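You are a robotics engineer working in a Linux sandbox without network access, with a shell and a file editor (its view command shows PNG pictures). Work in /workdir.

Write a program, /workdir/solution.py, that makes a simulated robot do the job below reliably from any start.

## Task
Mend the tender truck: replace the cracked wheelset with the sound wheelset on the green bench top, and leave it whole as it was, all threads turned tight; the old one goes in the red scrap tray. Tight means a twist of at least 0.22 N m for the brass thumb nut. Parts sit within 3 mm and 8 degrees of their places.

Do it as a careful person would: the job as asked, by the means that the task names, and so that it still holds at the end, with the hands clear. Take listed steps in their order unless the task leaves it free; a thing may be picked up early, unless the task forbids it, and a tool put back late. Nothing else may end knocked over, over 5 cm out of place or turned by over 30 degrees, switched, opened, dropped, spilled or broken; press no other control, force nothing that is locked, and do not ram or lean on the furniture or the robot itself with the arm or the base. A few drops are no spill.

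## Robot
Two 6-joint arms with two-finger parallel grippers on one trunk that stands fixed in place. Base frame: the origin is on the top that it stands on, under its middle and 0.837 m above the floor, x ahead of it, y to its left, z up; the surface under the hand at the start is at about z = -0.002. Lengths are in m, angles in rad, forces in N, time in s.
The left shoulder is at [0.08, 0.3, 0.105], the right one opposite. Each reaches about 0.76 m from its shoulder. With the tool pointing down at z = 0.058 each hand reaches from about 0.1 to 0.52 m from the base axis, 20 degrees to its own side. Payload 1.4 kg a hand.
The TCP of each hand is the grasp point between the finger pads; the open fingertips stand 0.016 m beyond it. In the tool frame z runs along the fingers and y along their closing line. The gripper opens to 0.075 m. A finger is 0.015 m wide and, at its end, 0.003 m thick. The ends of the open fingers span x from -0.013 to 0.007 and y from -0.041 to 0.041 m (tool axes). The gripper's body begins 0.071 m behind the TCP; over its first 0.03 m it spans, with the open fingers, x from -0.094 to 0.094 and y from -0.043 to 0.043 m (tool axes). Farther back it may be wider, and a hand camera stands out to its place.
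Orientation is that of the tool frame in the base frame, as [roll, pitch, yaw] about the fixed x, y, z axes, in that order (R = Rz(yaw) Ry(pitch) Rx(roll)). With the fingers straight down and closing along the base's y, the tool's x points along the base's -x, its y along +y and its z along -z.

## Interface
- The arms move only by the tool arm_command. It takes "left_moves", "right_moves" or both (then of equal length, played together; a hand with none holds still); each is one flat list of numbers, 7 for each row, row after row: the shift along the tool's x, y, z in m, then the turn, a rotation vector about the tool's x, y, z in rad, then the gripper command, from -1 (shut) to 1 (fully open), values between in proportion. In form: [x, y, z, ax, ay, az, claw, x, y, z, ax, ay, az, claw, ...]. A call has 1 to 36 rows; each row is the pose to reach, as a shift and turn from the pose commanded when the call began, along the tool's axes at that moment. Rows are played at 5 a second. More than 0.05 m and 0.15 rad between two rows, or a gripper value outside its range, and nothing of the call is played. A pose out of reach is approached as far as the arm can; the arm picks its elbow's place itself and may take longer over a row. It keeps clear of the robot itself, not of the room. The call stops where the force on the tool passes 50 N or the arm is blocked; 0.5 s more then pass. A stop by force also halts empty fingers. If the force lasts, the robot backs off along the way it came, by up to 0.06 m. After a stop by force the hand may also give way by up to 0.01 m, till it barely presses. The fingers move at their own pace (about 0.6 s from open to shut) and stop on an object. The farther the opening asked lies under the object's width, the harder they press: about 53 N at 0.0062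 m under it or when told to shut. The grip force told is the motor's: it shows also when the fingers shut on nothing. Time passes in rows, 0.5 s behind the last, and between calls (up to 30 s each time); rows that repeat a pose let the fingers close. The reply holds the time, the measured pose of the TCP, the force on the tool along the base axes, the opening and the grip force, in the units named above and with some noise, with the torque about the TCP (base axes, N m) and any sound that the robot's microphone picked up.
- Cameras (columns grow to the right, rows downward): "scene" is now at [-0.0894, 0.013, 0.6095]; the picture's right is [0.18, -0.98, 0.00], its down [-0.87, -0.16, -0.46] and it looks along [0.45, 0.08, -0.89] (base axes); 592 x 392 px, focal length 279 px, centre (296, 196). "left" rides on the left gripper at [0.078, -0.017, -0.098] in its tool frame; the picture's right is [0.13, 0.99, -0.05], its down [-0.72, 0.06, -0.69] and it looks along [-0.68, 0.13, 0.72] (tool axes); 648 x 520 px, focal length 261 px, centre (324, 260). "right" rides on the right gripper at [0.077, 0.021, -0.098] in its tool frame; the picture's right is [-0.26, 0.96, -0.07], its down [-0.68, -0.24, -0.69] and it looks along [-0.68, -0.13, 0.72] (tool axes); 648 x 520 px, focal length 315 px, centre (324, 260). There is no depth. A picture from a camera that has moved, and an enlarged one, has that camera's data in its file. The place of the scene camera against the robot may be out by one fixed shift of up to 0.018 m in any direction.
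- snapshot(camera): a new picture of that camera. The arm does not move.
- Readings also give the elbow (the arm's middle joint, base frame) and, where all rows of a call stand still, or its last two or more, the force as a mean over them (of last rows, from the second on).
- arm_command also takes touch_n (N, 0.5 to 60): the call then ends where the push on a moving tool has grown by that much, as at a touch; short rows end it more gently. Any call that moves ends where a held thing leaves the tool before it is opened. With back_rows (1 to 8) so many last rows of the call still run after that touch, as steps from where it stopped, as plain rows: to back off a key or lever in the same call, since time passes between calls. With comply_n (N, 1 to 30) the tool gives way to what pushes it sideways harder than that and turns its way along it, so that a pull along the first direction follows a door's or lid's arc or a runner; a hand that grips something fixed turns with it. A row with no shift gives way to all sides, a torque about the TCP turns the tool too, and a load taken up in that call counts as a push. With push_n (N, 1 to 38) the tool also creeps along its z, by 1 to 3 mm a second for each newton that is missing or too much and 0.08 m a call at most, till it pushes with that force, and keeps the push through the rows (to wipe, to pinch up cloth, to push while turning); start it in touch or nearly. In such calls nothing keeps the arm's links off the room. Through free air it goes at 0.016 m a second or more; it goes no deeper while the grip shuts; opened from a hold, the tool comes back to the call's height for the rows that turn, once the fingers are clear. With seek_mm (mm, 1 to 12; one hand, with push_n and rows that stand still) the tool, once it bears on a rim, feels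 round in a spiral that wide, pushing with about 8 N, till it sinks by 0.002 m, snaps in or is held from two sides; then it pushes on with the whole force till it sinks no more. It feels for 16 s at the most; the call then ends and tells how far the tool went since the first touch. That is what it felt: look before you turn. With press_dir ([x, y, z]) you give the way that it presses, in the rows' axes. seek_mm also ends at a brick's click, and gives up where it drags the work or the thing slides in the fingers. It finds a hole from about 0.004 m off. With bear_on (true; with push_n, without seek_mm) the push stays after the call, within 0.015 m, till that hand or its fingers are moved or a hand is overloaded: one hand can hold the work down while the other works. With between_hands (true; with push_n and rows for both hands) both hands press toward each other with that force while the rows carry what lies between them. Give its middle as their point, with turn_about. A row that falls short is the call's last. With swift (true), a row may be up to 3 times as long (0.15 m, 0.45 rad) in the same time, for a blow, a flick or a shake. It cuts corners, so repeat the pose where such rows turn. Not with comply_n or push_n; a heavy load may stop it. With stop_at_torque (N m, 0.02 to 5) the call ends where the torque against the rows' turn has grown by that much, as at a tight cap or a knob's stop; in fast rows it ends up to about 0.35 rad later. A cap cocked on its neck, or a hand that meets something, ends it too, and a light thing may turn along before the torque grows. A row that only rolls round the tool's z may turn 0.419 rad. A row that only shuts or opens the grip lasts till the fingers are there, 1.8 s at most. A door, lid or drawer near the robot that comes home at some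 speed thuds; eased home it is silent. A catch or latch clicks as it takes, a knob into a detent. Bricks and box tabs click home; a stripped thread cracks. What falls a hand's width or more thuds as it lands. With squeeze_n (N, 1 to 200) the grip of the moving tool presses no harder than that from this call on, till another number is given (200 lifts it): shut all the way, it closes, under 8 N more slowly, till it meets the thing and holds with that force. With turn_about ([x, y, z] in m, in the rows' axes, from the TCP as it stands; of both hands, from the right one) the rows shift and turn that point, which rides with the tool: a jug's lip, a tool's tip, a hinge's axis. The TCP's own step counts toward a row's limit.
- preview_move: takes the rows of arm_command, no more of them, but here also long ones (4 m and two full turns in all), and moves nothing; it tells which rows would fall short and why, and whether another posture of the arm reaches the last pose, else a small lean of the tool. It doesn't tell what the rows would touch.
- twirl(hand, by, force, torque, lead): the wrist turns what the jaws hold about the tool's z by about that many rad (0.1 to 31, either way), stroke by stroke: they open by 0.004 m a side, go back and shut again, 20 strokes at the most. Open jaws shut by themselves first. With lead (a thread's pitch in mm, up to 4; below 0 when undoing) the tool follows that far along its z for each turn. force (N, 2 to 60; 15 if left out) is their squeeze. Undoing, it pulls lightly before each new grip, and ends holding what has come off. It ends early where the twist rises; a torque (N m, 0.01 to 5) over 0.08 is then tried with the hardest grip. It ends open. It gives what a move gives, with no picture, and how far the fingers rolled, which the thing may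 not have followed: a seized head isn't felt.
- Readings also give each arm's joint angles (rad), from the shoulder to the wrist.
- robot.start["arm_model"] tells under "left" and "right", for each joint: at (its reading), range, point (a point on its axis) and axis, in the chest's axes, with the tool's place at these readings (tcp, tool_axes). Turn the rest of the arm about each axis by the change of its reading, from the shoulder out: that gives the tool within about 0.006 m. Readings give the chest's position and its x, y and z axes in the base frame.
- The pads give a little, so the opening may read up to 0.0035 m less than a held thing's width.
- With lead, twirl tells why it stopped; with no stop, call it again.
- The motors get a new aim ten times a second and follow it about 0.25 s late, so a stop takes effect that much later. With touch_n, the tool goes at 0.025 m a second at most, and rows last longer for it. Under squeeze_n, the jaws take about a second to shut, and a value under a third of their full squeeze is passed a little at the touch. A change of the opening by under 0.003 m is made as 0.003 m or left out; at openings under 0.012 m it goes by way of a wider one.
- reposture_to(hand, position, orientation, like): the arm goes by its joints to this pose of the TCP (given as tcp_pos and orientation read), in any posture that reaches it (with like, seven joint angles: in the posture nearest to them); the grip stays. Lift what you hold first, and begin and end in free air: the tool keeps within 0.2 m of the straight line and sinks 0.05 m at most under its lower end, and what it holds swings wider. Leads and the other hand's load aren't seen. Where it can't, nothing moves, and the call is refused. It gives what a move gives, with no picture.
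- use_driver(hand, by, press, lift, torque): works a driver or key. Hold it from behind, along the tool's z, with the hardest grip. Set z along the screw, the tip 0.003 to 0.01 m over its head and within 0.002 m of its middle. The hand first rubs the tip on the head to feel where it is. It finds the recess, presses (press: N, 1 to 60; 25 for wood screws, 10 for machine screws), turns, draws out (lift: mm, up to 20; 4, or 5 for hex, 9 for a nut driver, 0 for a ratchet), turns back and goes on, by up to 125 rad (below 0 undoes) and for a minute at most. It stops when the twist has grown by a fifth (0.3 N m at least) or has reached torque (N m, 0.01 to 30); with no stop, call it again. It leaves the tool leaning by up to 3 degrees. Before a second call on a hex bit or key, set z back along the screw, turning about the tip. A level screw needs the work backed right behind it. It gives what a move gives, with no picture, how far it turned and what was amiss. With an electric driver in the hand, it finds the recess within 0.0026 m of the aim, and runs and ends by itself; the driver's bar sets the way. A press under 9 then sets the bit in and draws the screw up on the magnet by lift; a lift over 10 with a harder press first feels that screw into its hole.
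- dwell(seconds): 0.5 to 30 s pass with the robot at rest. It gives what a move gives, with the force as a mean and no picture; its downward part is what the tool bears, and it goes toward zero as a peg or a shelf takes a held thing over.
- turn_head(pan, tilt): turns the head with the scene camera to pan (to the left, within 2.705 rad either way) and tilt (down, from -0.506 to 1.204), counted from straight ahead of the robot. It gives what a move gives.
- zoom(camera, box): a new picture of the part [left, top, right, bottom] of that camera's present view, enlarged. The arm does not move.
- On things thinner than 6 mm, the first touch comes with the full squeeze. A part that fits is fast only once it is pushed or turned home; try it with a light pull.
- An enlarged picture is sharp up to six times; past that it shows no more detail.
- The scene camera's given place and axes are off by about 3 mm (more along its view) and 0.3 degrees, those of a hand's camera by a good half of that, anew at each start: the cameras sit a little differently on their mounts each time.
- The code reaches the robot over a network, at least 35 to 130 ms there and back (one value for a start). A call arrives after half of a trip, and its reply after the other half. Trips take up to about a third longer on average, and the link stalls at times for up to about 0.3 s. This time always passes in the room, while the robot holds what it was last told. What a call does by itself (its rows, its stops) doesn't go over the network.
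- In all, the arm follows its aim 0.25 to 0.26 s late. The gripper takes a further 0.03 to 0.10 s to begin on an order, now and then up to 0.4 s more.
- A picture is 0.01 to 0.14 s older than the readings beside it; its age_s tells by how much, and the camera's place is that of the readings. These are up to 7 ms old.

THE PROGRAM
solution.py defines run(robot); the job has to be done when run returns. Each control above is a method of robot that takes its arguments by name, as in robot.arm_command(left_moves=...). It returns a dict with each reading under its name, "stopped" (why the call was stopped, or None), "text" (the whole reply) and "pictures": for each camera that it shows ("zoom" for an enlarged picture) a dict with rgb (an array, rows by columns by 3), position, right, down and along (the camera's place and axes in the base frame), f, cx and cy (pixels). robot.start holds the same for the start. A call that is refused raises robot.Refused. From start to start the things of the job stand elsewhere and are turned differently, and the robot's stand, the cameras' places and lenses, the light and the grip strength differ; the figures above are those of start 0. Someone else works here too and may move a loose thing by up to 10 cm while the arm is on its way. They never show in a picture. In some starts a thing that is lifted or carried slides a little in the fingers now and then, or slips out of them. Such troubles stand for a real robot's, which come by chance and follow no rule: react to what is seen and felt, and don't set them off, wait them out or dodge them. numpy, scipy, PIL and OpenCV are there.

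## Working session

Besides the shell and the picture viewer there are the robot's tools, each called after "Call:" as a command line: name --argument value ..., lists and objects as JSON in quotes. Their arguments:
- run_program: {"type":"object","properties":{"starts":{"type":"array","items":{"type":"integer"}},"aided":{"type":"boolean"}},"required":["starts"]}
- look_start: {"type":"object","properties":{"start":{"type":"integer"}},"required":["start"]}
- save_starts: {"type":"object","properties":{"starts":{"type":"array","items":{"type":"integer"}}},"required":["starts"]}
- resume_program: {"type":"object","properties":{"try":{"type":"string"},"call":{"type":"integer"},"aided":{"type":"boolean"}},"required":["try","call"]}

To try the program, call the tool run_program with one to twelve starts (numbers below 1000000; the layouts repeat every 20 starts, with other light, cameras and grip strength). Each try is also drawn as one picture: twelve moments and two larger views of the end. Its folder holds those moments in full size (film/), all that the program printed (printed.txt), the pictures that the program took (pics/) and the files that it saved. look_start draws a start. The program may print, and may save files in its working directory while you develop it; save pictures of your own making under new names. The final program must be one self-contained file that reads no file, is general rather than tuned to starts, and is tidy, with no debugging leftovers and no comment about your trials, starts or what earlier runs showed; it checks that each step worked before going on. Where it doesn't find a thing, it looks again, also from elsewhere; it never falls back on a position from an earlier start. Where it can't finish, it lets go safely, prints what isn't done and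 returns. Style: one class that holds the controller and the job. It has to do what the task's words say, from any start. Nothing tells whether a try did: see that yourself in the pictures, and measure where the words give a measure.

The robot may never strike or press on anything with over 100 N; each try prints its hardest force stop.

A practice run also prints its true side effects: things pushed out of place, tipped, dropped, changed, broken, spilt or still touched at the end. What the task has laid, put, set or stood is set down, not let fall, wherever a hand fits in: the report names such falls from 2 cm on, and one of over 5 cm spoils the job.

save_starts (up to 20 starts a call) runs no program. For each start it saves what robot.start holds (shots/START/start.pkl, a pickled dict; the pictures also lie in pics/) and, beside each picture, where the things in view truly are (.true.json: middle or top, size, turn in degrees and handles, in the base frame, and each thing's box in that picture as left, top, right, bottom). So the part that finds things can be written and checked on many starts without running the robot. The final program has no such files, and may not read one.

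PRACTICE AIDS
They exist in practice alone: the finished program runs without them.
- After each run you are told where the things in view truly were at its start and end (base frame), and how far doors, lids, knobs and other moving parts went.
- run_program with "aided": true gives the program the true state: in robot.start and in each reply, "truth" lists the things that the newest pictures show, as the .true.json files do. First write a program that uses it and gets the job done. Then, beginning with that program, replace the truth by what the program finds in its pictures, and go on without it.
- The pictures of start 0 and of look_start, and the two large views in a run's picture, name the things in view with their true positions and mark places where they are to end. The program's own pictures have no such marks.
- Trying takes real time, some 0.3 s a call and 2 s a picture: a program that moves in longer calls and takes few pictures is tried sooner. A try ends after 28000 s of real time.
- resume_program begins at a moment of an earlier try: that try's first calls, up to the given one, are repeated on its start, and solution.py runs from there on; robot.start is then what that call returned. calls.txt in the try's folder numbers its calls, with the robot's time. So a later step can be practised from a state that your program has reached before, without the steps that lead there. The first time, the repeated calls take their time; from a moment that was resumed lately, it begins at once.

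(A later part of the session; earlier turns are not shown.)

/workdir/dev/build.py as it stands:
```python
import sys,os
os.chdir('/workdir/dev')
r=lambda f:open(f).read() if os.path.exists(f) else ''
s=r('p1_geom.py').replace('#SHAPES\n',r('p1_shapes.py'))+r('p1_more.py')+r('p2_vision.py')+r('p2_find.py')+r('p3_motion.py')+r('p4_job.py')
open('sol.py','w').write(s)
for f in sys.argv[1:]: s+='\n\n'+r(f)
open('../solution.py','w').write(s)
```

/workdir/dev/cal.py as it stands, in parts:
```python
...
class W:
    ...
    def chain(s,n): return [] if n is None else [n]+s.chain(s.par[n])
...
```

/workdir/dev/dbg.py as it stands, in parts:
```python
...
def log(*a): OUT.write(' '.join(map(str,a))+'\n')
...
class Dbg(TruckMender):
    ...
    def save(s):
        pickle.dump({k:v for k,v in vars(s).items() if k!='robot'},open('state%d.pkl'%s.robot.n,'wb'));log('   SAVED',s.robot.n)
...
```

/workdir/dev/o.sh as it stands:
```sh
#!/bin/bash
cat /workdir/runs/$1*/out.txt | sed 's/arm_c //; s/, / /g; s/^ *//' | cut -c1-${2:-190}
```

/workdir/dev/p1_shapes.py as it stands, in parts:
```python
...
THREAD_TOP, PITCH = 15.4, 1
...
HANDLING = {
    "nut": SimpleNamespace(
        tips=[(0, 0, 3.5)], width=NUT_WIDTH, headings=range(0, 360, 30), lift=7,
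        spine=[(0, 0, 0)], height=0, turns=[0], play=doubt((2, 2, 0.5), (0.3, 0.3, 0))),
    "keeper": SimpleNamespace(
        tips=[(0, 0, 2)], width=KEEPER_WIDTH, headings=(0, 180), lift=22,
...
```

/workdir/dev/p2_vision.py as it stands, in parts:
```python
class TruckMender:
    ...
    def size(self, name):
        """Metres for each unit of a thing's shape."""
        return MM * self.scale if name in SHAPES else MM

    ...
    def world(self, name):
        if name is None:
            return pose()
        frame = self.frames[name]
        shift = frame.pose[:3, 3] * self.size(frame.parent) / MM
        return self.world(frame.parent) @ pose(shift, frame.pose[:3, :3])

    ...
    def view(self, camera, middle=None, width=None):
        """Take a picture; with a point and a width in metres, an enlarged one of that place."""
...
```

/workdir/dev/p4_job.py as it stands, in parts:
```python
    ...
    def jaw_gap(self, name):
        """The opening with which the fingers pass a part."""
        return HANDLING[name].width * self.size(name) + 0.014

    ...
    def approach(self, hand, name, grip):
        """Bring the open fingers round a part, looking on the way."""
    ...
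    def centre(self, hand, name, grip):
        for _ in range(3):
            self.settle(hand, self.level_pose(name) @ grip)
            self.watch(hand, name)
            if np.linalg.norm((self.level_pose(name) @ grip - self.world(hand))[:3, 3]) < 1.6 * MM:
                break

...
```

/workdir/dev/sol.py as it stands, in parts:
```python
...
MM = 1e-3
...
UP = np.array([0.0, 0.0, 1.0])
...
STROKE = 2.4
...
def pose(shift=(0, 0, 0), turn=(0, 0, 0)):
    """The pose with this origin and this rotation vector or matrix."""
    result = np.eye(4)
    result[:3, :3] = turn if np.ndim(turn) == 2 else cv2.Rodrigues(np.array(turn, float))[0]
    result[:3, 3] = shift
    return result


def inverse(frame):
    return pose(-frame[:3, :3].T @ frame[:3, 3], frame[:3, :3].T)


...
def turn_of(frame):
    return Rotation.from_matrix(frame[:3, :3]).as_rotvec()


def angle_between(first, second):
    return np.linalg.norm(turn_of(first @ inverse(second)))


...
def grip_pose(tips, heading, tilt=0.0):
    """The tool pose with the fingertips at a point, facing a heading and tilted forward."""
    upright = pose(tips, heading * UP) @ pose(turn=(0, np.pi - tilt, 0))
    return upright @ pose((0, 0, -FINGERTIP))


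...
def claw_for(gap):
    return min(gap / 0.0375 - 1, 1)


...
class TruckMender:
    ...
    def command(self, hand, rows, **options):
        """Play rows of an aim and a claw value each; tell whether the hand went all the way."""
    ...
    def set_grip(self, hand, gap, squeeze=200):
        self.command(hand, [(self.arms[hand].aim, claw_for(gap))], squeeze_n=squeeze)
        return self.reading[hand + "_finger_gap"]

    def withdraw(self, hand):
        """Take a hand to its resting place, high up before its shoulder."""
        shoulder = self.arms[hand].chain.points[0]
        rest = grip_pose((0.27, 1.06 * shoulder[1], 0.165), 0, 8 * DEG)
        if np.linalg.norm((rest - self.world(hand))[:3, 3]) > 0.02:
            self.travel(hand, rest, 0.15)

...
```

```bash
cd /workdir/dev && ./o.sh 012 165 | grep -v "^[a-z]* in \(left\|right\)" | sed 's/scene+//; s/| true.*err/err/; s/ s=.*//; s/ q \[.*\] *$//'
```

```text
['plates' 'bench' 'left' 'left camera' 'left arm' 'right' 'right camera' 'right arm' 'scene camera' 'jig' 'truck' 'nut' 'keeper' 'cracked' 'sound' 'spare'] [None Non
True [292.5 159.9 4.0] 86.6 [{'name': 'red scrap tray' 'top': [0.294 0.16 -0.001] 'size': [0.132 0.16] 'yaw': -93.0} {'name': 'red scrap tray' 'centre': [0.294 0.16 
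PLAN cracked tray left tips [0.0 -34.8 11.5] head 0.0 tilt 8.0 goal [292.5 159.9 28.3] -93.4 0.1s
373 366s l n29 aim[247.3 -92.3 116.6]  at [250.0 -92.6 114.1] F [2.3 -4.2 1.1] Tz 0.0 gap 26.7 0.1
fit@375 left jig=0.92 truck=0.71 cracked=0.75 sound=0.76
cracked in truck [54.0 2.6 -5.3] [0.1 -0.0 -0.0] err [-1.6 -0.0 3.5]
376 368s l n2 aim[243.6 -108.2 99.6]  at [246.6 -108.7 97.3] F [1.8 -3.4 1.9] Tz 0.02 gap 26.7 0.0
fit@378 left jig=0.90 truck=0.72 cracked=0.71 sound=0.77
cracked in truck [54.1 2.7 -5.4] [0.0 -0.0 -0.2] err [-1.7 -0.0 3.5]
379 371s l n10 aim[243.1 -109.4 80.8]  at [244.1 -110.1 80.0] F [0.0 0.4 0.3] Tz 0.03 gap 26.7 0.0
fit@381 left jig=0.87 truck=0.73 cracked=0.72 sound=0.74
cracked in truck [53.9 2.6 -5.3] [0.0 -0.0 -0.1] err [-1.7 0.1 3.6]
382 373s l n1 aim[243.1 -109.4 80.8] {'squeeze_n': 200} at [244.2 -109.7 80.4] F [-1.2 1.2 -0.4] Tz 0.02 gap 12.2 50.6
383 375s l n5 aim[243.1 -109.4 95.6]  at [244.3 -109.5 95.5] F [-2.1 6.2 -2.8] Tz 0.02 gap 12.2 50.3
fit@385 left jig=0.90 truck=0.69 cracked=0.69 sound=0.76
cracked in truck [54.4 2.4 10.4] [0.1 0.1 -0.0] err [-2.0 0.8 3.9]
386 381s l n20 aim[254.3 147.0 94.4]  at [254.9 147.5 95.4] F [0.5 -0.5 1.6] Tz 0.01 gap 12.2 49.8
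fit@388 left cracked=0.72
cracked in truck [-201.8 -0.3 8.3] [-0.5 0.3 -0.5] err [1.2 0.1 -1.2]
389 382s l n3 aim[257.9 152.6 64.7]  at [257.9 152.7 67.0] F [0.1 0.5 0.7] Tz 0.04 gap 12.2 49.6
390 383s l n1 aim[257.9 152.6 61.7]  at [258.2 152.0 63.8] F [-0.8 1.7 0.7] Tz -0.04 gap 12.2 49.6
391 384s l n1 aim[257.9 152.6 58.7]  at [258.4 151.7 60.5] F [0.0 -0.1 -0.5] Tz 0.03 gap 12.2 49.6
392 384s l n1 aim[257.9 152.6 55.7]  at [258.3 151.9 57.8] F [-0.7 0.6 0.6] Tz -0.01 gap 12.2 49.8
393 385s l n1 aim[257.9 152.6 52.7]  at [259.2 151.2 56.3] F [1.1 0.3 1.3] Tz -0.01 gap 12.2 49.8
394 386s l n1 aim[257.9 152.6 49.7]  at [259.6 151.6 55.9] F [0.5 -0.1 2.6] Tz 0.0 gap 12.2 49.6
395 387s l n1 aim[259.6 151.6 55.9]  at [260.0 151.7 56.4] F [1.4 -1.6 0.0] Tz -0.02 gap 12.2 50.0
396 388s l n1 aim[259.6 151.6 55.9] {'squeeze_n': 200} at [259.8 151.4 56.4] F [0.8 0.4 -0.5] Tz -0.02 gap 27.3 0.2
397 390s l n5 aim[259.6 151.6 80.9]  at [259.4 152.1 79.7] F [1.5 -1.6 0.2] Tz 0.01 gap 27.3 0.0
fit@399 left cracked=0.75
cracked in truck [-204.0 2.4 -29.0] [0.1 0.0 -1.3] err [-0.9 -0.9 2.2]
SAVED 399
PLAN spare truck right tips [0.0 -34.8 10.8] head 0.0 tilt 0.0 goal [279.8 -95.8 49.4] 87.8 0.1s
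402 396s l n24 aim[269.3 308.3 183.4]  at [270.6 307.3 183.1] F [-0.2 0.6 -0.2] Tz -0.02 gap 27.3 0.1
403 402s r n26 aim[208.6 -205.5 96.5]  at [209.5 -204.7 99.4] F [2.3 -0.7 1.1] Tz -0.03 gap 27.3 0.1
fit@405 right spare=0.74
spare in truck [194.0 -100.0 -26.3] [0.2 -0.0 -158.6] err [-0.6 1.8 4.4]
406 404s r n2 aim[209.6 -207.2 73.4]  at [210.5 -206.8 75.9] F [0.3 2.1 0.9] Tz -0.02 gap 27.3 0.1
fit@408 right spare=0.71
spare in truck [193.9 -100.1 -26.1] [0.2 -0.0 -158.7] err [-0.7 1.8 4.7]
409 407s r n10 aim[210.3 -208.5 53.6]  at [211.3 -209.3 53.0] F [-1.6 -1.1 -1.0] Tz -0.04 gap 27.3 0.1
fit@411 right spare=0.70
spare in truck [193.8 -100.2 -26.0] [0.4 -0.1 -158.6] err [-0.8 2.0 4.8]
412 410s r n9 aim[210.1 -208.1 53.4]  at [210.2 -208.6 53.5] F [1.1 -0.6 1.7] Tz 0.05 gap 27.3 0.0
fit@414 right spare=0.70
spare in truck [193.8 -100.2 -25.9] [0.4 -0.1 -158.7] err [-0.8 2.0 4.8]
415 412s r n1 aim[210.1 -208.1 53.4] {'squeeze_n': 200} at [210.4 -208.9 53.4] F [-1.1 -0.4 -0.7] Tz 0.01 gap 12.2 49.9
416 413s r n5 aim[210.1 -208.1 68.2]  at [211.4 -207.9 66.8] F [1.2 -0.5 -2.9] Tz 0.02 gap 12.2 49.7
fit@418 right spare=0.79
spare in truck [192.4 -98.9 -11.6] [0.0 -0.7 -158.6] err [-1.5 2.2 4.9]
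419 418s r n17 aim[315.2 -89.3 96.0]  at [316.7 -87.5 96.7] F [0.0 0.1 0.3] Tz 0.02 gap 12.2 49.4
fit@421 right jig=0.91 truck=0.73 sound=0.78 spare=0.74
spare in truck [52.3 -0.1 17.5] [-0.8 0.2 179.8] err [-2.4 0.9 3.8]
422 421s r n9 aim[317.1 -89.7 86.2]  at [318.3 -90.5 85.7] F [0.1 0.9 -0.3] Tz -0.06 gap 12.2 50.2
fit@424 right jig=0.90 truck=0.73 sound=0.77 spare=0.73
spare in truck [54.6 1.5 6.4] [0.0 0.1 179.8] err [-1.8 0.5 3.9]
425 425s r n9 aim[315.5 -88.9 86.4]  at [316.6 -89.8 86.3] F [-0.3 0.2 -0.6] Tz 0.0 gap 12.2 50.4
fit@427 right jig=0.91 truck=0.73 sound=0.78 spare=0.72
spare in truck [54.5 0.2 6.7] [0.1 0.2 179.9] err [-2.1 0.6 4.2]
428 428s r n6 aim[315.5 -88.9 76.4]  at [316.7 -88.0 78.6] F [-0.2 0.1 2.0] Tz -0.01 gap 12.2 50.3
fit@430 right jig=0.90 truck=0.73 sound=0.79 spare=0.70
spare in truck [53.6 1.1 -0.8] [0.4 -0.5 179.8] err [-2.2 0.5 3.8]
431 430s r n4 aim[315.5 -88.9 70.3]  at [318.0 -89.0 74.3] F [0.4 1.7 3.2] Tz -0.08 gap 12.2 50.0
fit@433 right jig=0.90 truck=0.73 sound=0.77 spare=0.70
spare in truck [53.7 1.1 -5.0] [0.6 -0.6 179.7] err [-2.2 0.4 3.6]
434 432s r n1 aim[317.9 -89.1 74.6]  at [318.1 -90.0 74.4] F [-3.8 -3.6 -2.2] Tz -0.04 gap 12.2 49.7
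435 433s r n1 aim[317.9 -89.1 74.6] {'squeeze_n': 200} at [319.5 -88.8 75.8] F [0.8 0.5 0.4] Tz -0.03 gap 27.0 0.2
436 434s r n5 aim[317.9 -89.1 99.6]  at [318.3 -89.7 96.8] F [-1.9 -1.6 -1.4] Tz 0.02 gap 27.0 0.0
fit@438 right jig=0.91 truck=0.74 sound=0.77 spare=0.70
spare in truck [53.8 1.8 -5.3] [0.0 -0.0 -0.1] err [-1.4 0.3 3.4]
SAVED 438
PLAN keeper truck right tips [0.0 0.0 2.0] head -180.0 tilt 0.0 goal [281.8 -42.9 54.6] -92.2 0.0s
440 440s r n19 aim[156.4 23.2 69.0]  at [156.9 25.2 72.0] F [0.5 2.4 0.7] Tz 0.0 gap 59.2 0.0
fit@442 right keeper=0.85
keeper in truck [-54.4 -131.5 -43.9] [0.2 -0.3 1.7] err [-5.1 0.4 15.6]
443 442s r n3 aim[153.0 27.3 40.3]  at [156.8 28.7 43.1] F [0.2 0.1 1.0] Tz 0.01 gap 59.2 0.1
fit@445 right keeper=0.84
keeper in truck [-54.4 -131.5 -44.0] [0.2 -0.2 1.9] err [-5.2 0.4 15.6]
446 445s r n10 aim[152.3 28.2 19.9]  at [153.6 28.2 20.3] F [1.3 3.0 1.0] Tz 0.02 gap 59.2 0.0
fit@448 right keeper=0.88
keeper in truck [-54.4 -131.3 -44.1] [0.2 -0.2 1.7] err [-5.0 0.3 15.5]
449 447s r n1 aim[152.3 28.2 19.9] {'squeeze_n': 200} at [153.8 27.7 20.2] F [-0.8 -0.8 0.5] Tz 0.0 gap 44.7 50.1
450 449s r n9 aim[152.3 28.2 44.5]  at [154.4 27.9 40.5] F [-0.3 0.1 -0.6] Tz -0.02 gap 44.7 50.1
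fit@452 right keeper=0.89
keeper in truck [-55.1 -130.7 -24.1] [0.1 -0.7 1.7] err [-5.4 1.1 15.1]
453 453s r n16 aim[280.8 -31.3 96.2]  at [281.7 -30.4 97.6] F [-0.8 -0.5 -0.5] Tz -0.02 gap 44.7 50.1
fit@455 right jig=0.91 truck=0.62 keeper=0.70 sound=0.74 spare=0.62
fit@455 right jig=0.93 truck=0.66 keeper=0.92 sound=0.78 spare=0.75
keeper in truck [-3.7 -0.9 24.5] [-2.2 0.7 0.2] err [-2.4 0.7 3.6]
456 458s r n9 aim[281.4 -33.8 95.4]  at [282.2 -34.3 94.5] F [-1.3 -1.0 -1.3] Tz 0.05 gap 44.7 49.6
fit@458 right jig=0.91 truck=0.67 keeper=0.92 sound=0.79 spare=0.74
keeper in truck [0.9 1.1 21.1] [0.7 -0.1 -0.4] err [-2.2 0.3 4.0]
459 461s r n9 aim[280.9 -33.1 96.1]  at [281.0 -34.0 94.9] F [-1.0 -0.6 -1.1] Tz -0.02 gap 44.7 50.3
fit@461 right jig=0.92 truck=0.64 keeper=0.91 sound=0.77 spare=0.74
keeper in truck [0.3 -0.5 21.6] [-0.2 -0.3 -0.1] err [-1.8 -0.1 3.4]
462 464s r n9 aim[281.5 -33.1 96.5]  at [282.4 -33.1 96.5] F [0.9 0.6 0.2] Tz 0.02 gap 44.7 49.7
fit@464 right jig=0.92 truck=0.60 keeper=0.92 sound=0.78 spare=0.75
keeper in truck [-0.7 0.6 23.2] [-0.2 0.1 -0.1] err [-1.6 -0.1 4.0]
465 467s r n5 aim[281.5 -33.1 86.7]  at [283.0 -32.3 91.8] F [0.9 1.7 3.3] Tz 0.0 gap 44.7 49.9
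fit@467 right jig=0.92 truck=0.67 keeper=0.92 sound=0.78 spare=0.75
keeper in truck [-1.4 1.0 19.0] [-0.1 0.3 -0.1] err [-2.2 0.5 3.8]
468 470s r n9 aim[281.4 -33.3 95.2]  at [282.4 -33.8 94.9] F [-0.5 -1.8 -0.7] Tz 0.02 gap 44.7 50.4
fit@470 right jig=0.92 truck=0.61 keeper=0.92 sound=0.77 spare=0.73
keeper in truck [-0.2 0.1 21.8] [-0.3 0.1 -0.2] err [-2.1 0.4 3.5]
471 473s r n6 aim[281.4 -33.3 85.2]  at [282.3 -33.4 87.8] F [2.8 3.2 1.5] Tz 0.0 gap 44.7 50.3
fit@473 right jig=0.92 truck=0.62 keeper=0.92 sound=0.74 spare=0.73
keeper in truck [-0.2 0.1 14.4] [-0.0 -0.0 -0.2] err [-2.1 0.3 3.3]
474 475s r n4 aim[281.4 -33.3 78.2]  at [282.4 -33.1 80.9] F [-0.3 0.1 0.7] Tz 0.0 gap 44.7 50.4
fit@476 right jig=0.90 truck=0.72 keeper=0.92 sound=0.78 spare=0.74
keeper in truck [-0.6 0.3 7.5] [0.3 0.1 -0.3] err [-1.7 -0.2 3.6]
477 478s r n4 aim[281.4 -33.3 71.3]  at [282.4 -33.4 73.6] F [1.0 2.3 0.6] Tz 0.01 gap 44.7 50.1
fit@479 right jig=0.92 truck=0.75 keeper=0.93 sound=0.77 spare=0.73
keeper in truck [-0.3 0.0 0.2] [-0.1 0.1 -0.2] err [-1.9 0.4 3.3]
480 480s r n1 aim[282.4 -33.4 73.9]  at [282.3 -33.9 73.9] F [-1.1 -0.3 -0.8] Tz 0.01 gap 44.7 50.5
481 481s r n1 aim[282.4 -33.4 73.9] {'squeeze_n': 200} at [282.3 -33.7 73.9] F [-2.0 -1.5 -1.0] Tz -0.01 gap 58.9 0.0
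482 482s r n5 aim[282.4 -33.4 98.9]  at [282.3 -34.2 95.5] F [0.2 -0.5 -1.0] Tz -0.01 gap 58.9 0.1
fit@484 right jig=0.92 truck=0.69 keeper=0.91 sound=0.75 spare=0.75
keeper in truck [0.1 -0.0 -0.0] [0.0 -0.0 -0.1] err [-2.0 0.1 4.1]
SAVED 484
PLAN nut truck right tips [0.0 0.0 3.4] head 60.0 tilt 0.0 goal [282.0 -42.9 69.9] -2.2 0.3s
486 488s r n15 aim[161.5 -92.6 62.8]  at [163.5 -91.8 67.2] F [-0.8 0.4 1.5] Tz -0.04 gap 39.7 0.1
fit@488 right nut=0.86
nut in truck [64.6 -121.1 -52.6] [1.6 -0.4 28.9] err [-2.1 1.3 7.1]
489 489s r n2 aim[157.6 -91.5 40.3]  at [159.6 -90.6 44.5] F [0.2 0.3 1.9] Tz -0.04 gap 39.7 0.1
fit@491 right nut=0.83
nut in truck [64.5 -121.3 -52.6] [1.5 -0.4 28.9] err [-2.3 1.4 7.1]
492 492s r n10 aim[157.1 -90.5 19.8]  at [158.0 -91.3 19.6] F [-0.2 -0.8 -0.1] Tz 0.0 gap 39.7 0.1
fit@494 right nut=0.83
nut in truck [64.7 -121.1 -52.6] [1.5 -0.4 28.9] err [-2.1 1.2 7.0]
495 493s r n1 aim[157.1 -90.5 19.8] {'squeeze_n': 200} at [157.7 -91.2 19.7] F [-0.1 -1.2 0.1] Tz 0.03 gap 24.1 50.4
496 495s r n4 aim[157.1 -90.5 29.6]  at [157.4 -92.5 26.6] F [0.3 -1.0 -1.8] Tz 0.0 gap 24.1 50.2
fit@498 right nut=0.77
nut in truck [66.1 -121.2 -45.5] [-0.1 -0.4 91.9] err [-2.2 0.8 7.1]
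499 498s r n14 aim[278.7 -32.4 104.0]  at [280.3 -31.5 108.0] F [0.3 2.0 0.5] Tz -0.05 gap 24.1 49.7
fit@501 right jig=0.94 truck=0.72 nut=0.72 keeper=0.90 sound=0.74 spare=0.75
nut in truck [-3.7 -1.3 34.1] [0.7 -1.0 89.8] err [-1.5 -0.1 4.6]
502 502s r n9 aim[281.8 -35.5 96.3]  at [283.3 -35.8 94.9] F [0.8 1.4 0.4] Tz -0.01 gap 24.1 49.8
fit@504 right jig=0.94 truck=0.72 nut=0.86 keeper=0.90 sound=0.73 spare=0.76
nut in truck [0.7 1.6 20.8] [-0.3 -0.3 89.9] err [-1.6 0.4 3.5]
505 506s r n9 aim[280.7 -34.8 98.0]  at [281.8 -35.2 97.9] F [-0.4 -1.9 -0.7] Tz -0.01 gap 24.1 49.7
fit@507 right jig=0.94 truck=0.71 nut=0.83 keeper=0.90 sound=0.73 spare=0.75
nut in truck [0.2 0.6 23.8] [-0.3 -0.2 90.0] err [-1.7 0.0 3.5]
508 508s r n5 aim[280.7 -34.8 88.2]  at [282.5 -34.9 89.4] F [0.2 2.6 1.3] Tz -0.01 gap 24.1 49.9
fit@510 right jig=0.94 truck=0.71 nut=0.87 keeper=0.90 sound=0.71 spare=0.77
nut in truck [0.0 0.6 15.2] [0.0 -1.0 89.8] err [-1.2 0.0 4.1]
511 510s r n1 aim[282.5 -35.2 89.9]  at [282.9 -35.8 89.5] F [-0.9 -0.2 -1.4] Tz 0.02 gap 24.1 50.1
512 511s r n1 aim[282.5 -35.2 89.9] {'squeeze_n': 200} at [282.8 -35.6 89.5] F [0.2 -0.4 -0.5] Tz 0.01 gap 39.1 0.1
513 513s r n5 aim[282.5 -35.2 114.9]  at [283.4 -35.8 114.5] F [-1.9 -1.5 -1.3] Tz -0.02 gap 39.1 0.1
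fit@515 right jig=0.94 truck=0.69 nut=0.84 keeper=0.89 sound=0.73 spare=0.75
nut in truck [-0.0 0.1 15.5] [-0.0 -0.0 0.0] err [-2.3 0.1 4.3]
SAVED 515
real 177 s
```

View /workdir/runs/012_start1/film.png

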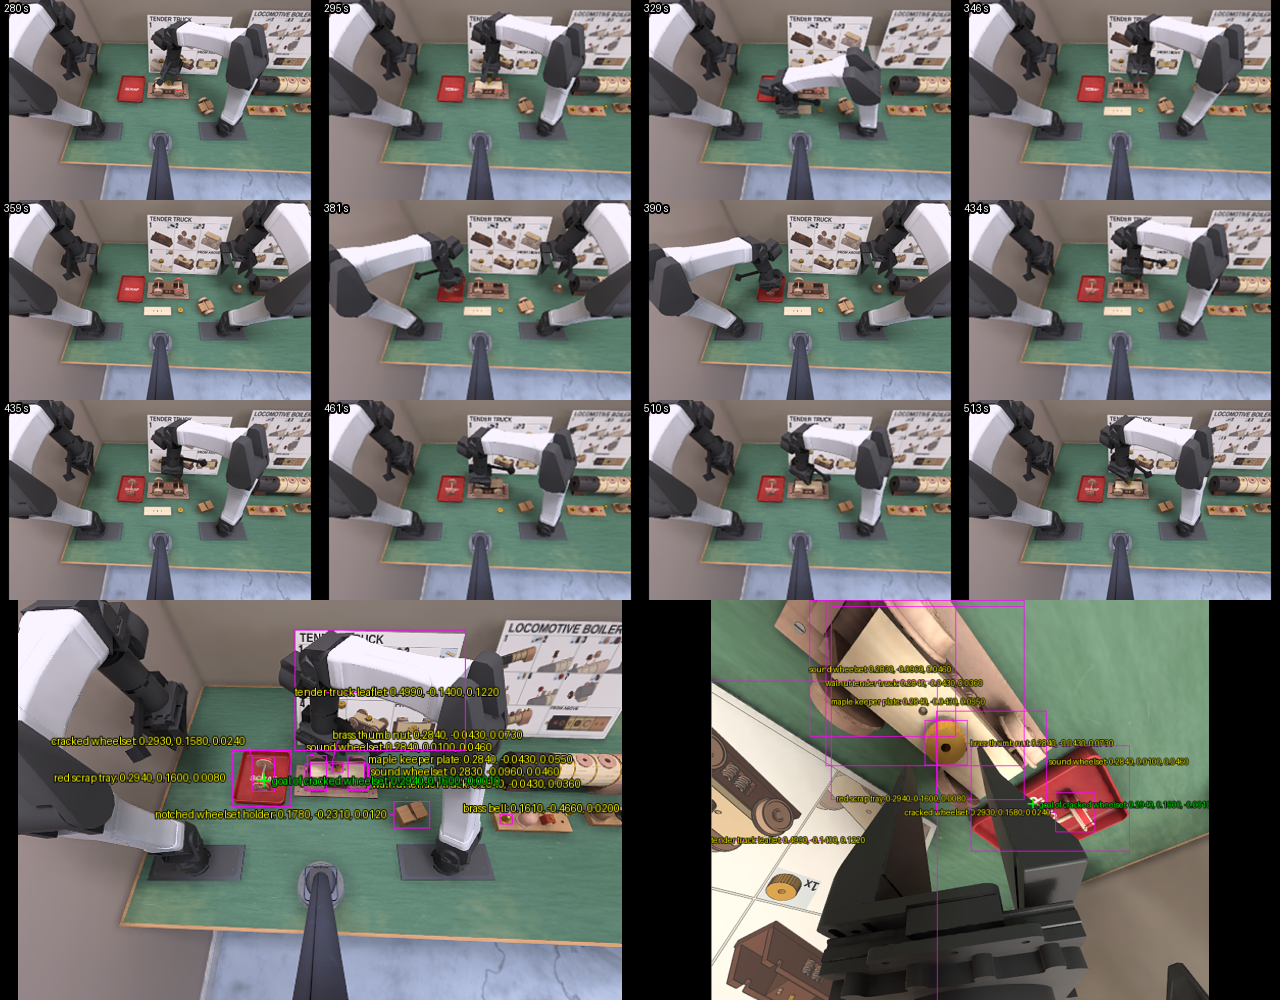

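```bash
cd /workdir/dev
cat > p5_nut.py <<'E'

    # ------------------------------------------------------------ turning the nut

    def nut_grip(self, hand, way):
        """The grip on the nut at the start of a stroke; way 1 tightens and -1 undoes."""
        out = self.world("nut")[:3, 3] - self.arms[hand].chain.points[0]
        tips = np.multiply(HANDLING["nut"].tips[0], self.size("nut"))
        return grip_pose(tips, np.arctan2(out[1], out[0]) + way * STROKE / 2)

    def nut_height(self):
        return self.frames["nut"].pose[2, 3] / MM

    def stroke(self, hand, way, squeeze=200, step=0.4, **options):
        """Take the nut, roll the wrist, let go and roll back; tell whether a stop ended the roll."""
        arm, start = self.arms[hand], self.arms[hand].aim
        rolls = way * np.linspace(0, STROKE, 1 + round(STROKE / step))
        rows = [(start @ pose(PITCH * MM * roll / (2 * np.pi) * UP, roll * UP), -1) for roll in rolls]
        free = self.command(hand, rows, squeeze_n=squeeze, **options)
        claw, count = claw_for(self.jaw_gap("nut")), 2 + int(angle_between(arm.aim, start) / 0.41)
        self.command(hand, [(arm.aim @ pose(turn=roll * UP), claw)
                            for roll in np.linspace(0, turn_of(inverse(arm.aim) @ start)[2], count)])
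        return not free
E
sed -i "s/+r('p4_job.py')/+r('p4_job.py')+r('p5_nut.py')/" build.py
cat > x7.py <<'E'
RESUME=('012_start1',515)
def trial(m):
    h='right'
    m.approach(h,'nut',m.nut_grip(h,1))
    for i in range(22):
        st=m.stroke(h,1,15,stop_at_torque=.2)
        m.seats['nut']=(0,0,max(9,m.nut_height()-.38))
        m.centre(h,'nut',m.nut_grip(h,1))
        if m.nut_height()<10.2:m.save()
        if st and m.nut_height()<9.6:break
    for i in range(2):
        m.stroke(h,1,200,.02,stop_at_torque=.3);m.centre(h,'nut',m.nut_grip(h,1));m.save()
    m.withdraw(h)
E
python3 build.py dbg.py x7.py
cat > o.sh <<'E'
#!/bin/bash
cat /workdir/runs/$1*/out.txt | sed 's/arm_c //; s/, / /g; s/^ *//; s/scene+//; s/ s=.*//; s/ q \[[^]]*\] */ /; s/squeeze_n/sq/; s/stop_at_torque/T/' | cut -c1-${2:-190}
E
```

```text
(no output)
```

Call:
resume_program --try "012_start1" --call 515 --aided true

```text
start 1: the program ran to its end; ended at 740 s after 147 calls; force stops 0; side effects: none; picture: runs/013_start1/film.png
truly, at the start (base frame, m): sound wheelset middle [0.285, 0.011, 0.046], turned -92.0 degrees; sound wheelset middle [0.177, -0.231, 0.024], turned -71.0 degrees; maple keeper plate middle [0.283, -0.043, 0.055], turned -92.0 degrees; brass thumb nut middle [0.283, -0.043, 0.067], turned -92.0 degrees; cracked wheelset middle [0.281, -0.096, 0.046], turned -92.0 degrees; red scrap tray top [0.294, 0.16, -0.001], turned -93.0 degrees; tender truck leaflet middle [0.499, -0.14, 0.122], turned -93.0 degrees; round smokebox front middle [0.288, -0.427, 0.016], turned -80.0 degrees; red scrap tray middle [0.294, 0.16, 0.008], turned -93.0 degrees; notched wheelset holder middle [0.178, -0.231, 0.012], turned -71.0 degrees; walnut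 tender truck middle [0.283, -0.043, 0.036], turned -92.0 degrees; brass bell middle [0.161, -0.466, 0.02], turned -92.0 degrees; tall oak dome middle [0.159, -0.517, 0.024], turned -92.0 degrees; long dowel-hole holder middle [0.158, -0.539, 0.003], turned -92.0 degrees; red headlamp middle [0.157, -0.568, 0.019], turned -2.0 degrees; banded locomotive boiler middle [0.284, -0.655, 0.047], turned -92.0 degrees
truly, at the end (base frame, m): sound wheelset middle [0.285, 0.011, 0.046], turned -92.0 degrees; sound wheelset middle [0.282, -0.096, 0.046], turned -92.0 degrees; maple keeper plate middle [0.284, -0.043, 0.055], turned -92.0 degrees; brass thumb nut middle [0.284, -0.043, 0.067], turned 175.0 degrees; cracked wheelset middle [0.293, 0.158, 0.024], turned -93.0 degrees; red scrap tray top [0.294, 0.16, -0.001], turned -93.0 degrees; round smokebox front middle [0.288, -0.427, 0.016], turned -80.0 degrees; notched wheelset holder middle [0.178, -0.231, 0.012], turned -71.0 degrees; red scrap tray middle [0.294, 0.16, 0.008], turned -93.0 degrees; tender truck leaflet middle [0.499, -0.14, 0.122], turned -93.0 degrees; walnut tender truck middle [0.284, -0.043, 0.036], turned -92.0 degrees; banded locomotive boiler middle [0.284, -0.655, 0.047], turned -92.0 degrees
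```

```bash
cd /workdir/dev && ./o.sh 013 330 | grep -v "^[a-z]* in \(left\|right\)\|^fit\| n9 \| n10 " | sed 's/aim\[[^]]*\]//; s/err.*//' | grep -v "gap 39"
```

```text
nut in truck [0.0 -0.0 15.6] [0.0 0.0 -0.0] | true [0.284 -0.043 0.073] -163.0 0 
nut in truck [0.1 0.0 15.3] [-0.0 0.0 -0.0] | true [0.284 -0.043 0.073] -163.0 0 
nut in truck [0.0 0.0 14.9] [0.0 -0.0 -0.0] | true [0.284 -0.043 0.073] -163.0 0 
nut in truck [-0.0 0.0 14.9] [-0.0 -0.0 0.0] | true [0.284 -0.043 0.073] -163.0 0 
528 530s r n7  {'sq': 15 'T': 0.2} at [280.4 -33.5 89.5] F [2.0 1.0 4.0] Tz 0.07 gap 24.6 14.1 
nut in truck [-0.0 0.0 14.2] [-0.0 -0.0 0.0] | true [0.284 -0.042 0.073] 59.0 0 
nut in truck [-0.0 0.0 14.3] [-0.0 -0.0 0.0] | true [0.284 -0.042 0.073] 59.0 0 
536 542s r n7  {'sq': 15 'T': 0.2} at [280.1 -33.5 90.1] F [3.5 1.2 3.1] Tz 0.1 gap 25.2 13.7 
537 544s r n7   at [283.4 -30.4 88.8] F [-0.2 -1.1 0.0] Tz -0.02 gap 38.9 0.2 
nut in truck [-0.0 0.0 13.8] [-0.0 -0.1 0.0] | true [0.284 -0.042 0.072] -77.0 0 
541 550s r n7  {'sq': 15 'T': 0.2} at [280.8 -33.3 88.8] F [3.5 2.1 1.7] Tz 0.05 gap 24.6 15.1 
nut in truck [-0.0 0.0 13.3] [-0.0 -0.0 0.0] | true [0.284 -0.042 0.072] 147.0 0 
nut in truck [-0.0 0.0 13.3] [-0.0 -0.1 0.0] | true [0.284 -0.042 0.072] 147.0 0 
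nut in truck [-0.0 -0.0 13.3] [-0.0 -0.0 0.0] | true [0.284 -0.042 0.072] 147.0 0 
552 566s r n7  {'sq': 15 'T': 0.2} at [281.2 -34.1 88.8] F [2.8 1.5 1.8] Tz 0.05 gap 24.9 13.7 
553 568s r n7   at [283.8 -30.6 88.4] F [1.9 1.2 1.9] Tz -0.02 gap 38.9 0.0 
nut in truck [-0.0 -0.0 12.8] [-0.0 -0.0 0.0] | true [0.283 -0.042 0.072] 10.0 0 
nut in truck [-0.0 -0.0 12.8] [-0.0 -0.0 -0.0] | true [0.283 -0.042 0.072] 10.0 0 
nut in truck [-0.0 -0.0 12.8] [0.0 -0.0 0.0] | true [0.283 -0.042 0.072] 10.0 0 
563 581s r n7  {'sq': 15 'T': 0.2} at [281.0 -33.8 88.5] F [-2.4 -2.4 -0.3] Tz 0.02 gap 24.6 13.5 
nut in truck [-0.1 -0.0 12.8] [0.0 -0.1 0.0] | true [0.284 -0.042 0.071] -126.0 0 
568 590s r n7  {'sq': 15 'T': 0.2} at [280.8 -34.0 88.4] F [2.5 1.4 2.6] Tz 0.08 gap 24.9 13.3 
569 592s r n7   at [283.7 -31.3 87.4] F [2.8 4.9 0.4] Tz -0.05 gap 40.0 0.0 
nut in truck [-0.0 0.0 12.1] [-0.0 -0.0 0.0] | true [0.284 -0.042 0.071] 98.0 0 
573 599s r n7  {'sq': 15 'T': 0.2} at [281.4 -34.1 87.2] F [3.7 1.4 3.4] Tz 0.08 gap 24.6 12.5 
nut in truck [-0.1 0.1 11.7] [-0.0 -0.1 0.0] | true [0.284 -0.042 0.07] -37.0 0 
578 607s r n7  {'sq': 15 'T': 0.2} at [280.5 -33.7 86.9] F [2.7 2.2 2.2] Tz 0.06 gap 24.9 13.4 
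579 610s r n7   at [284.4 -31.8 86.3] F [-0.5 -3.2 -1.3] Tz -0.05 gap 40.0 0.1 
nut in truck [-0.0 0.0 11.2] [-0.0 -0.0 0.0] | true [0.284 -0.042 0.07] -173.0 0 
nut in truck [-0.0 0.0 11.2] [-0.0 -0.0 0.0] | true [0.284 -0.042 0.07] -173.0 0 
586 620s r n7  {'sq': 15 'T': 0.2} at [280.4 -33.8 86.4] F [4.0 3.4 2.1] Tz 0.08 gap 24.9 13.0 
nut in truck [-0.1 0.0 10.7] [-0.0 -0.1 0.0] | true [0.284 -0.042 0.07] 51.0 0 
nut in truck [-0.0 -0.0 10.8] [0.0 -0.0 0.0] | true [0.284 -0.042 0.07] 51.0 0 
nut in truck [-0.1 0.0 10.8] [-0.0 -0.1 0.0] | true [0.284 -0.042 0.07] 51.0 0 
597 635s r n7  {'sq': 15 'T': 0.2} at [280.7 -33.7 85.4] F [-2.0 -0.9 -0.1] Tz 0.05 gap 24.9 11.8 
598 637s r n7   at [283.5 -31.9 85.7] F [3.3 3.4 1.4] Tz -0.04 gap 40.0 0.0 
nut in truck [-0.0 -0.0 10.5] [0.0 -0.1 0.0] | true [0.284 -0.042 0.069] -88.0 0 
602 644s r n7  {'sq': 15 'T': 0.2} at [280.3 -33.0 86.0] F [-1.5 -2.2 0.6] Tz 0.03 gap 24.9 13.1 
603 646s r n7   at [284.5 -31.9 85.0] F [2.9 4.4 1.9] Tz -0.07 gap 40.0 0.0 
nut in truck [-0.0 -0.0 10.2] [0.0 -0.1 0.0] | true [0.284 -0.042 0.069] 136.0 0 
SAVED 606
607 652s r n7  {'sq': 15 'T': 0.2} at [280.6 -33.9 85.9] F [3.0 3.0 2.7] Tz 0.05 gap 24.6 13.0 
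nut in truck [-0.0 0.0 9.6] [-0.0 -0.0 0.0] | true [0.284 -0.042 0.069] -1.0 0 
SAVED 611
612 661s r n7  {'sq': 15 'T': 0.2} at [281.5 -34.2 85.5] F [4.5 3.2 2.8] Tz 0.06 gap 25.2 13.6 
nut in truck [-0.1 0.0 9.2] [-0.0 -0.1 0.0] | true [0.284 -0.042 0.068] -137.0 0 
nut in truck [-0.1 0.0 9.2] [-0.0 -0.1 0.0] | true [0.284 -0.042 0.068] -137.0 0 
SAVED 619
620 673s r n7  {'sq': 15 'T': 0.2} at [281.1 -34.2 84.8] F [2.9 2.9 2.0] Tz 0.09 gap 24.6 15.0 
nut in truck [-0.1 0.0 9.0] [-0.0 -0.1 0.0] | true [0.284 -0.042 0.068] 86.0 0 
nut in truck [-0.0 0.0 8.9] [0.0 -0.0 -0.0] | true [0.284 -0.042 0.068] 86.0 0 
SAVED 627
628 685s r n7  {'sq': 15 'T': 0.2} at [281.5 -33.9 83.9] F [1.7 0.7 1.2] Tz 0.07 gap 25.2 12.9 
nut in truck [-0.0 -0.0 8.8] [-0.0 -0.0 0.0] | true [0.284 -0.042 0.067] -51.0 0 
SAVED 632
633 694s r n7  {'sq': 15 'T': 0.2} at [280.4 -33.9 84.4] F [3.1 0.5 3.0] Tz 0.31 gap 24.9 14.2 
nut in truck [-0.0 -0.0 8.6] [-0.0 -0.0 0.0] | true [0.283 -0.042 0.067] -180.0 0 
SAVED 637
638 703s r n7  {'sq': 15 'T': 0.2} at [294.7 -32.4 85.0] F [-0.9 -1.7 -1.5] Tz 0.0 gap 0.0 22.3 stopped in row 7 (right hand): the held thing left the tool; the commanded pose is now the measured one ['stopped in row 7 (right hand): the held thing left the tool; the commanded pose is now the measured one']
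639 706s r n7   at [292.7 -6.8 88.5] F [-0.1 7.0 5.2] Tz -0.2 gap 40.0 0.1 
nut in truck [0.0 0.1 9.0] [-0.0 0.0 -0.0] | true [0.283 -0.043 0.067] 179.0 0 
nut in truck [-0.0 -0.0 8.7] [0.0 -0.0 -0.0] | true [0.283 -0.043 0.067] 179.0 0 
nut in truck [0.0 -0.0 8.6] [0.0 -0.0 0.0] | true [0.283 -0.043 0.067] 179.0 0 
SAVED 648
649 719s r n36  {'sq': 200 'T': 0.3} at [281.6 -31.8 84.0] F [-0.2 0.9 0.0] Tz -0.07 gap 24.6 50.1 stopped in row 7 (right hand): the torque grew by the amount asked; the commanded pose is now the measured one ['stopped in row 7 (right hand): the torque grew by the amount asked; the commanded pose is now the
nut in truck [-0.0 0.0 8.6] [-0.0 -0.0 -0.0] | true [0.284 -0.043 0.067] 176.0 0 
nut in truck [0.0 -0.0 8.6] [-0.0 -0.0 0.0] | true [0.284 -0.043 0.067] 176.0 0 
SAVED 656
657 729s r n36  {'sq': 200 'T': 0.3} at [281.8 -31.5 83.3] F [0.5 0.6 0.7] Tz 0.02 gap 24.4 49.8 stopped in row 5 (right hand): the torque grew by the amount asked; the commanded pose is now the measured one ['stopped in row 5 (right hand): the torque grew by the amount asked; the commanded pose is now the m
nut in truck [0.0 0.0 8.6] [-0.0 -0.0 0.0] | true [0.284 -0.043 0.067] 175.0 0 
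SAVED 661
real 247 s
```

```bash
cd /workdir/dev
cat > x8.py <<'E'
RESUME=('013_start1',637)
def trial(m):
    h='right';a=m.arms[h]
    m.set_grip(h,0);r0=a.read
    for i in range(22):
        m.command(h,[(a.aim@pose(turn=.03*UP),-1)]*2)
        m.view('scene');r=m.reading
        log('ROLL',round(.03*(i+1),2),round(turn_of(inverse(r0)@a.read)[2],3),'Tz',r[h+'_ft_torque'][2],r[h+'_ft_force'],[t['yaw'] for t in m.robot.truth if 'thumb' in t['name'] or 'walnut' in t['name']],r.get('sound'),[l for l in r['text'].split('\n') if 'crack' in l or 'sound' in l])
        if 'crack' in r['text']:break
    log(list(r))
E
python3 build.py dbg.py x8.py
```

```text
(no output)
```

Call:
resume_program --try "013_start1" --call 637 --aided true

```text
start 1: the program ran to its end; ended at 722 s after 45 calls; force stops 0; side effects: tt nut is still touched; picture: runs/014_start1/film.png
truly, at the start (base frame, m): sound wheelset middle [0.285, 0.011, 0.046], turned -92.0 degrees; sound wheelset middle [0.177, -0.231, 0.024], turned -71.0 degrees; maple keeper plate middle [0.283, -0.043, 0.055], turned -92.0 degrees; brass thumb nut middle [0.283, -0.043, 0.067], turned -92.0 degrees; cracked wheelset middle [0.281, -0.096, 0.046], turned -92.0 degrees; red scrap tray top [0.294, 0.16, -0.001], turned -93.0 degrees; tender truck leaflet middle [0.499, -0.14, 0.122], turned -93.0 degrees; round smokebox front middle [0.288, -0.427, 0.016], turned -80.0 degrees; red scrap tray middle [0.294, 0.16, 0.008], turned -93.0 degrees; notched wheelset holder middle [0.178, -0.231, 0.012], turned -71.0 degrees; walnut tender truck middle [0.283, -0.043, 0.036], turned -92.0 degrees; brass bell middle [0.161, -0.466, 0.02], turned -92.0 degrees; tall oak dome middle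 [0.159, -0.517, 0.024], turned -92.0 degrees; long dowel-hole holder middle [0.158, -0.539, 0.003], turned -92.0 degrees; red headlamp middle [0.157, -0.568, 0.019], turned -2.0 degrees; banded locomotive boiler middle [0.284, -0.655, 0.047], turned -92.0 degrees
truly, at the end (base frame, m): sound wheelset middle [0.285, 0.011, 0.046], turned -92.0 degrees; sound wheelset middle [0.282, -0.096, 0.046], turned -93.0 degrees; maple keeper plate middle [0.283, -0.042, 0.055], turned -92.0 degrees; brass thumb nut middle [0.283, -0.042, 0.067], turned 162.0 degrees; cracked wheelset middle [0.293, 0.158, 0.024], turned -93.0 degrees; red scrap tray top [0.294, 0.16, -0.001], turned -93.0 degrees; walnut tender truck middle [0.283, -0.042, 0.036], turned -93.0 degrees; red scrap tray middle [0.294, 0.16, 0.008], turned -93.0 degrees; notched wheelset holder middle [0.178, -0.231, 0.012], turned -71.0 degrees; tender truck leaflet middle [0.499, -0.14, 0.122], turned -93.0 degrees; brass bell middle [0.161, -0.466, 0.02], turned -92.0 degrees
```

```bash
cd /workdir/dev && ./o.sh 014 400 | grep "^ROLL\|^\["
```

```text
ROLL 0.03 0.005 Tz 0.15 [1.1 1.1 1.2] [-179.0 -92.0] None []
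ROLL 0.06 0.024 Tz 0.25 [-0.7 -1.2 -0.7] [180.0 -93.0] None []
ROLL 0.09 0.051 Tz 0.27 [0.0 -1.9 0.6] [178.0 -93.0] None []
ROLL 0.12 0.072 Tz 0.27 [0.2 -1.1 -0.5] [177.0 -93.0] None []
ROLL 0.15 0.107 Tz 0.34 [-0.6 -2.5 0.8] [175.0 -93.0] None []
ROLL 0.18 0.129 Tz 0.33 [-0.3 -1.3 0.5] [175.0 -93.0] None []
ROLL 0.21 0.166 Tz 0.29 [1.6 4.7 1.4] [174.0 -93.0] None []
ROLL 0.24 0.194 Tz 0.23 [-0.3 -2.2 0.5] [174.0 -93.0] None []
ROLL 0.27 0.229 Tz 0.25 [-0.2 -1.8 0.1] [174.0 -93.0] None []
ROLL 0.3 0.262 Tz 0.23 [0.7 -1.4 0.0] [174.0 -93.0] None []
ROLL 0.33 0.285 Tz 0.31 [-0.6 -1.8 0.2] [174.0 -93.0] None []
ROLL 0.36 0.307 Tz 0.3 [-0.8 -1.6 -0.2] [174.0 -93.0] None []
ROLL 0.39 0.337 Tz 0.38 [-1.6 -3.4 0.1] [173.0 -93.0] None []
ROLL 0.42 0.358 Tz 0.37 [-0.3 0.3 0.1] [172.0 -93.0] None []
ROLL 0.45 0.395 Tz 0.36 [-1.4 -1.6 -0.1] [171.0 -93.0] None []
ROLL 0.48 0.414 Tz 0.42 [-0.6 -1.4 -0.4] [170.0 -93.0] None []
ROLL 0.51 0.445 Tz 0.47 [-2.0 -1.6 -0.2] [169.0 -93.0] None []
ROLL 0.54 0.471 Tz 0.5 [-2.2 -3.0 0.6] [167.0 -93.0] None []
ROLL 0.57 0.499 Tz 0.49 [0.1 -1.0 0.0] [166.0 -93.0] None []
ROLL 0.6 0.526 Tz 0.51 [-0.1 -0.2 0.9] [165.0 -93.0] None []
ROLL 0.63 0.55 Tz 0.57 [-1.3 -2.3 -0.3] [164.0 -93.0] None []
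ROLL 0.66 0.58 Tz 0.55 [-3.0 -3.6 0.2] [162.0 -93.0] None []
['stopped' 'text' 'time' 'left_tcp_pos' 'left_orientation' 'left_ft_force' 'left_ft_torque' 'left_finger_gap' 'left_gripper_force' 'left_joint angles' 'left_elbow' 'right_tcp_pos' 'right_orientation' 'right_ft_force' 'right_ft_torque' 'right_finger_gap' 'right_gripper_force' 'right_joint angles' 'right_elbow' "right joints allow a turn about the tool's z of" 'chest position' 'chest axes' 'head pan
```

```bash
cd /workdir/dev && sed -i 's/\.03\*UP/(.3 if i<2 else .08)*UP/; s/range(22)/range(20)/; s/    log(list(r))//' x8.py && python3 build.py dbg.py x8.py
```

```text
(no output)
```

Call:
resume_program --try "013_start1" --call 637 --aided true

```text
start 1: the program ran to its end; ended at 720 s after 41 calls; force stops 0; side effects: tt nut is still touched; picture: runs/015_start1/film.png
truly, at the start (base frame, m): sound wheelset middle [0.285, 0.011, 0.046], turned -92.0 degrees; sound wheelset middle [0.177, -0.231, 0.024], turned -71.0 degrees; maple keeper plate middle [0.283, -0.043, 0.055], turned -92.0 degrees; brass thumb nut middle [0.283, -0.043, 0.067], turned -92.0 degrees; cracked wheelset middle [0.281, -0.096, 0.046], turned -92.0 degrees; red scrap tray top [0.294, 0.16, -0.001], turned -93.0 degrees; tender truck leaflet middle [0.499, -0.14, 0.122], turned -93.0 degrees; round smokebox front middle [0.288, -0.427, 0.016], turned -80.0 degrees; red scrap tray middle [0.294, 0.16, 0.008], turned -93.0 degrees; notched wheelset holder middle [0.178, -0.231, 0.012], turned -71.0 degrees; walnut tender truck middle [0.283, -0.043, 0.036], turned -92.0 degrees; brass bell middle [0.161, -0.466, 0.02], turned -92.0 degrees; tall oak dome middle [0.159, -0.517, 0.024],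 turned -92.0 degrees; long dowel-hole holder middle [0.158, -0.539, 0.003], turned -92.0 degrees; red headlamp middle [0.157, -0.568, 0.019], turned -2.0 degrees; banded locomotive boiler middle [0.284, -0.655, 0.047], turned -92.0 degrees
truly, at the end (base frame, m): sound wheelset middle [0.284, 0.011, 0.046], turned -92.0 degrees; sound wheelset middle [0.282, -0.096, 0.046], turned -93.0 degrees; maple keeper plate middle [0.283, -0.042, 0.055], turned -92.0 degrees; brass thumb nut middle [0.283, -0.042, 0.067], turned 153.0 degrees; cracked wheelset middle [0.293, 0.158, 0.024], turned -93.0 degrees; red scrap tray top [0.294, 0.16, -0.001], turned -93.0 degrees; walnut tender truck middle [0.283, -0.042, 0.037], turned -93.0 degrees; red scrap tray middle [0.294, 0.16, 0.008], turned -93.0 degrees; tender truck leaflet middle [0.499, -0.14, 0.122], turned -93.0 degrees; notched wheelset holder middle [0.178, -0.231, 0.012], turned -71.0 degrees; brass bell middle [0.161, -0.466, 0.02], turned -92.0 degrees
```

```bash
cd /workdir/dev && ./o.sh 015 200 | grep "^ROLL\|^\[\|stopped"
```

```text
ROLL 0.03 0.25 Tz 0.29 [-0.4 -1.1 0.7] [172.0 -93.0] None []
ROLL 0.06 0.527 Tz 0.53 [-4.6 -5.1 -0.7] [165.0 -93.0] None []
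ROLL 0.09 0.597 Tz 0.58 [0.1 -0.9 1.0] [162.0 -93.0] None []
ROLL 0.12 0.669 Tz 0.61 [0.1 -0.9 -0.4] [159.0 -93.0] None []
ROLL 0.15 0.75 Tz 0.67 [-0.7 -2.1 0.8] [157.0 -93.0] None []
ROLL 0.18 0.842 Tz 0.55 [-0.5 -1.2 -0.1] [156.0 -93.0] None []
ROLL 0.21 0.936 Tz 0.45 [-0.4 -2.2 0.7] [156.0 -93.0] None []
ROLL 0.24 1.028 Tz 0.31 [0.1 -2.3 0.5] [156.0 -93.0] None []
ROLL 0.27 1.12 Tz 0.26 [1.0 -1.8 0.0] [156.0 -93.0] None []
ROLL 0.3 1.179 Tz 0.36 [-3.1 -4.4 -0.5] [156.0 -93.0] None []
ROLL 0.33 1.235 Tz 0.59 [1.2 -0.2 1.3] [155.0 -93.0] None []
ROLL 0.36 1.315 Tz 0.63 [4.2 2.3 1.4] [155.0 -93.0] None []
ROLL 0.39 1.408 Tz 0.5 [1.0 -0.7 0.5] [155.0 -93.0] None []
ROLL 0.42 1.504 Tz 0.39 [1.2 -0.2 0.8] [154.0 -93.0] None []
ROLL 0.45 1.589 Tz 0.31 [1.6 0.1 0.2] [154.0 -93.0] None []
ROLL 0.48 1.675 Tz 0.24 [2.6 1.4 1.6] [154.0 -93.0] None []
ROLL 0.51 1.738 Tz 0.42 [2.0 0.9 1.0] [154.0 -93.0] None []
ROLL 0.54 1.797 Tz 0.65 [1.4 0.1 1.5] [154.0 -93.0] None []
ROLL 0.57 1.876 Tz 0.6 [2.7 0.6 -0.3] [153.0 -93.0] None []
ROLL 0.6 1.962 Tz 0.57 [-0.1 -2.9 -0.3] [153.0 -93.0] None []
```

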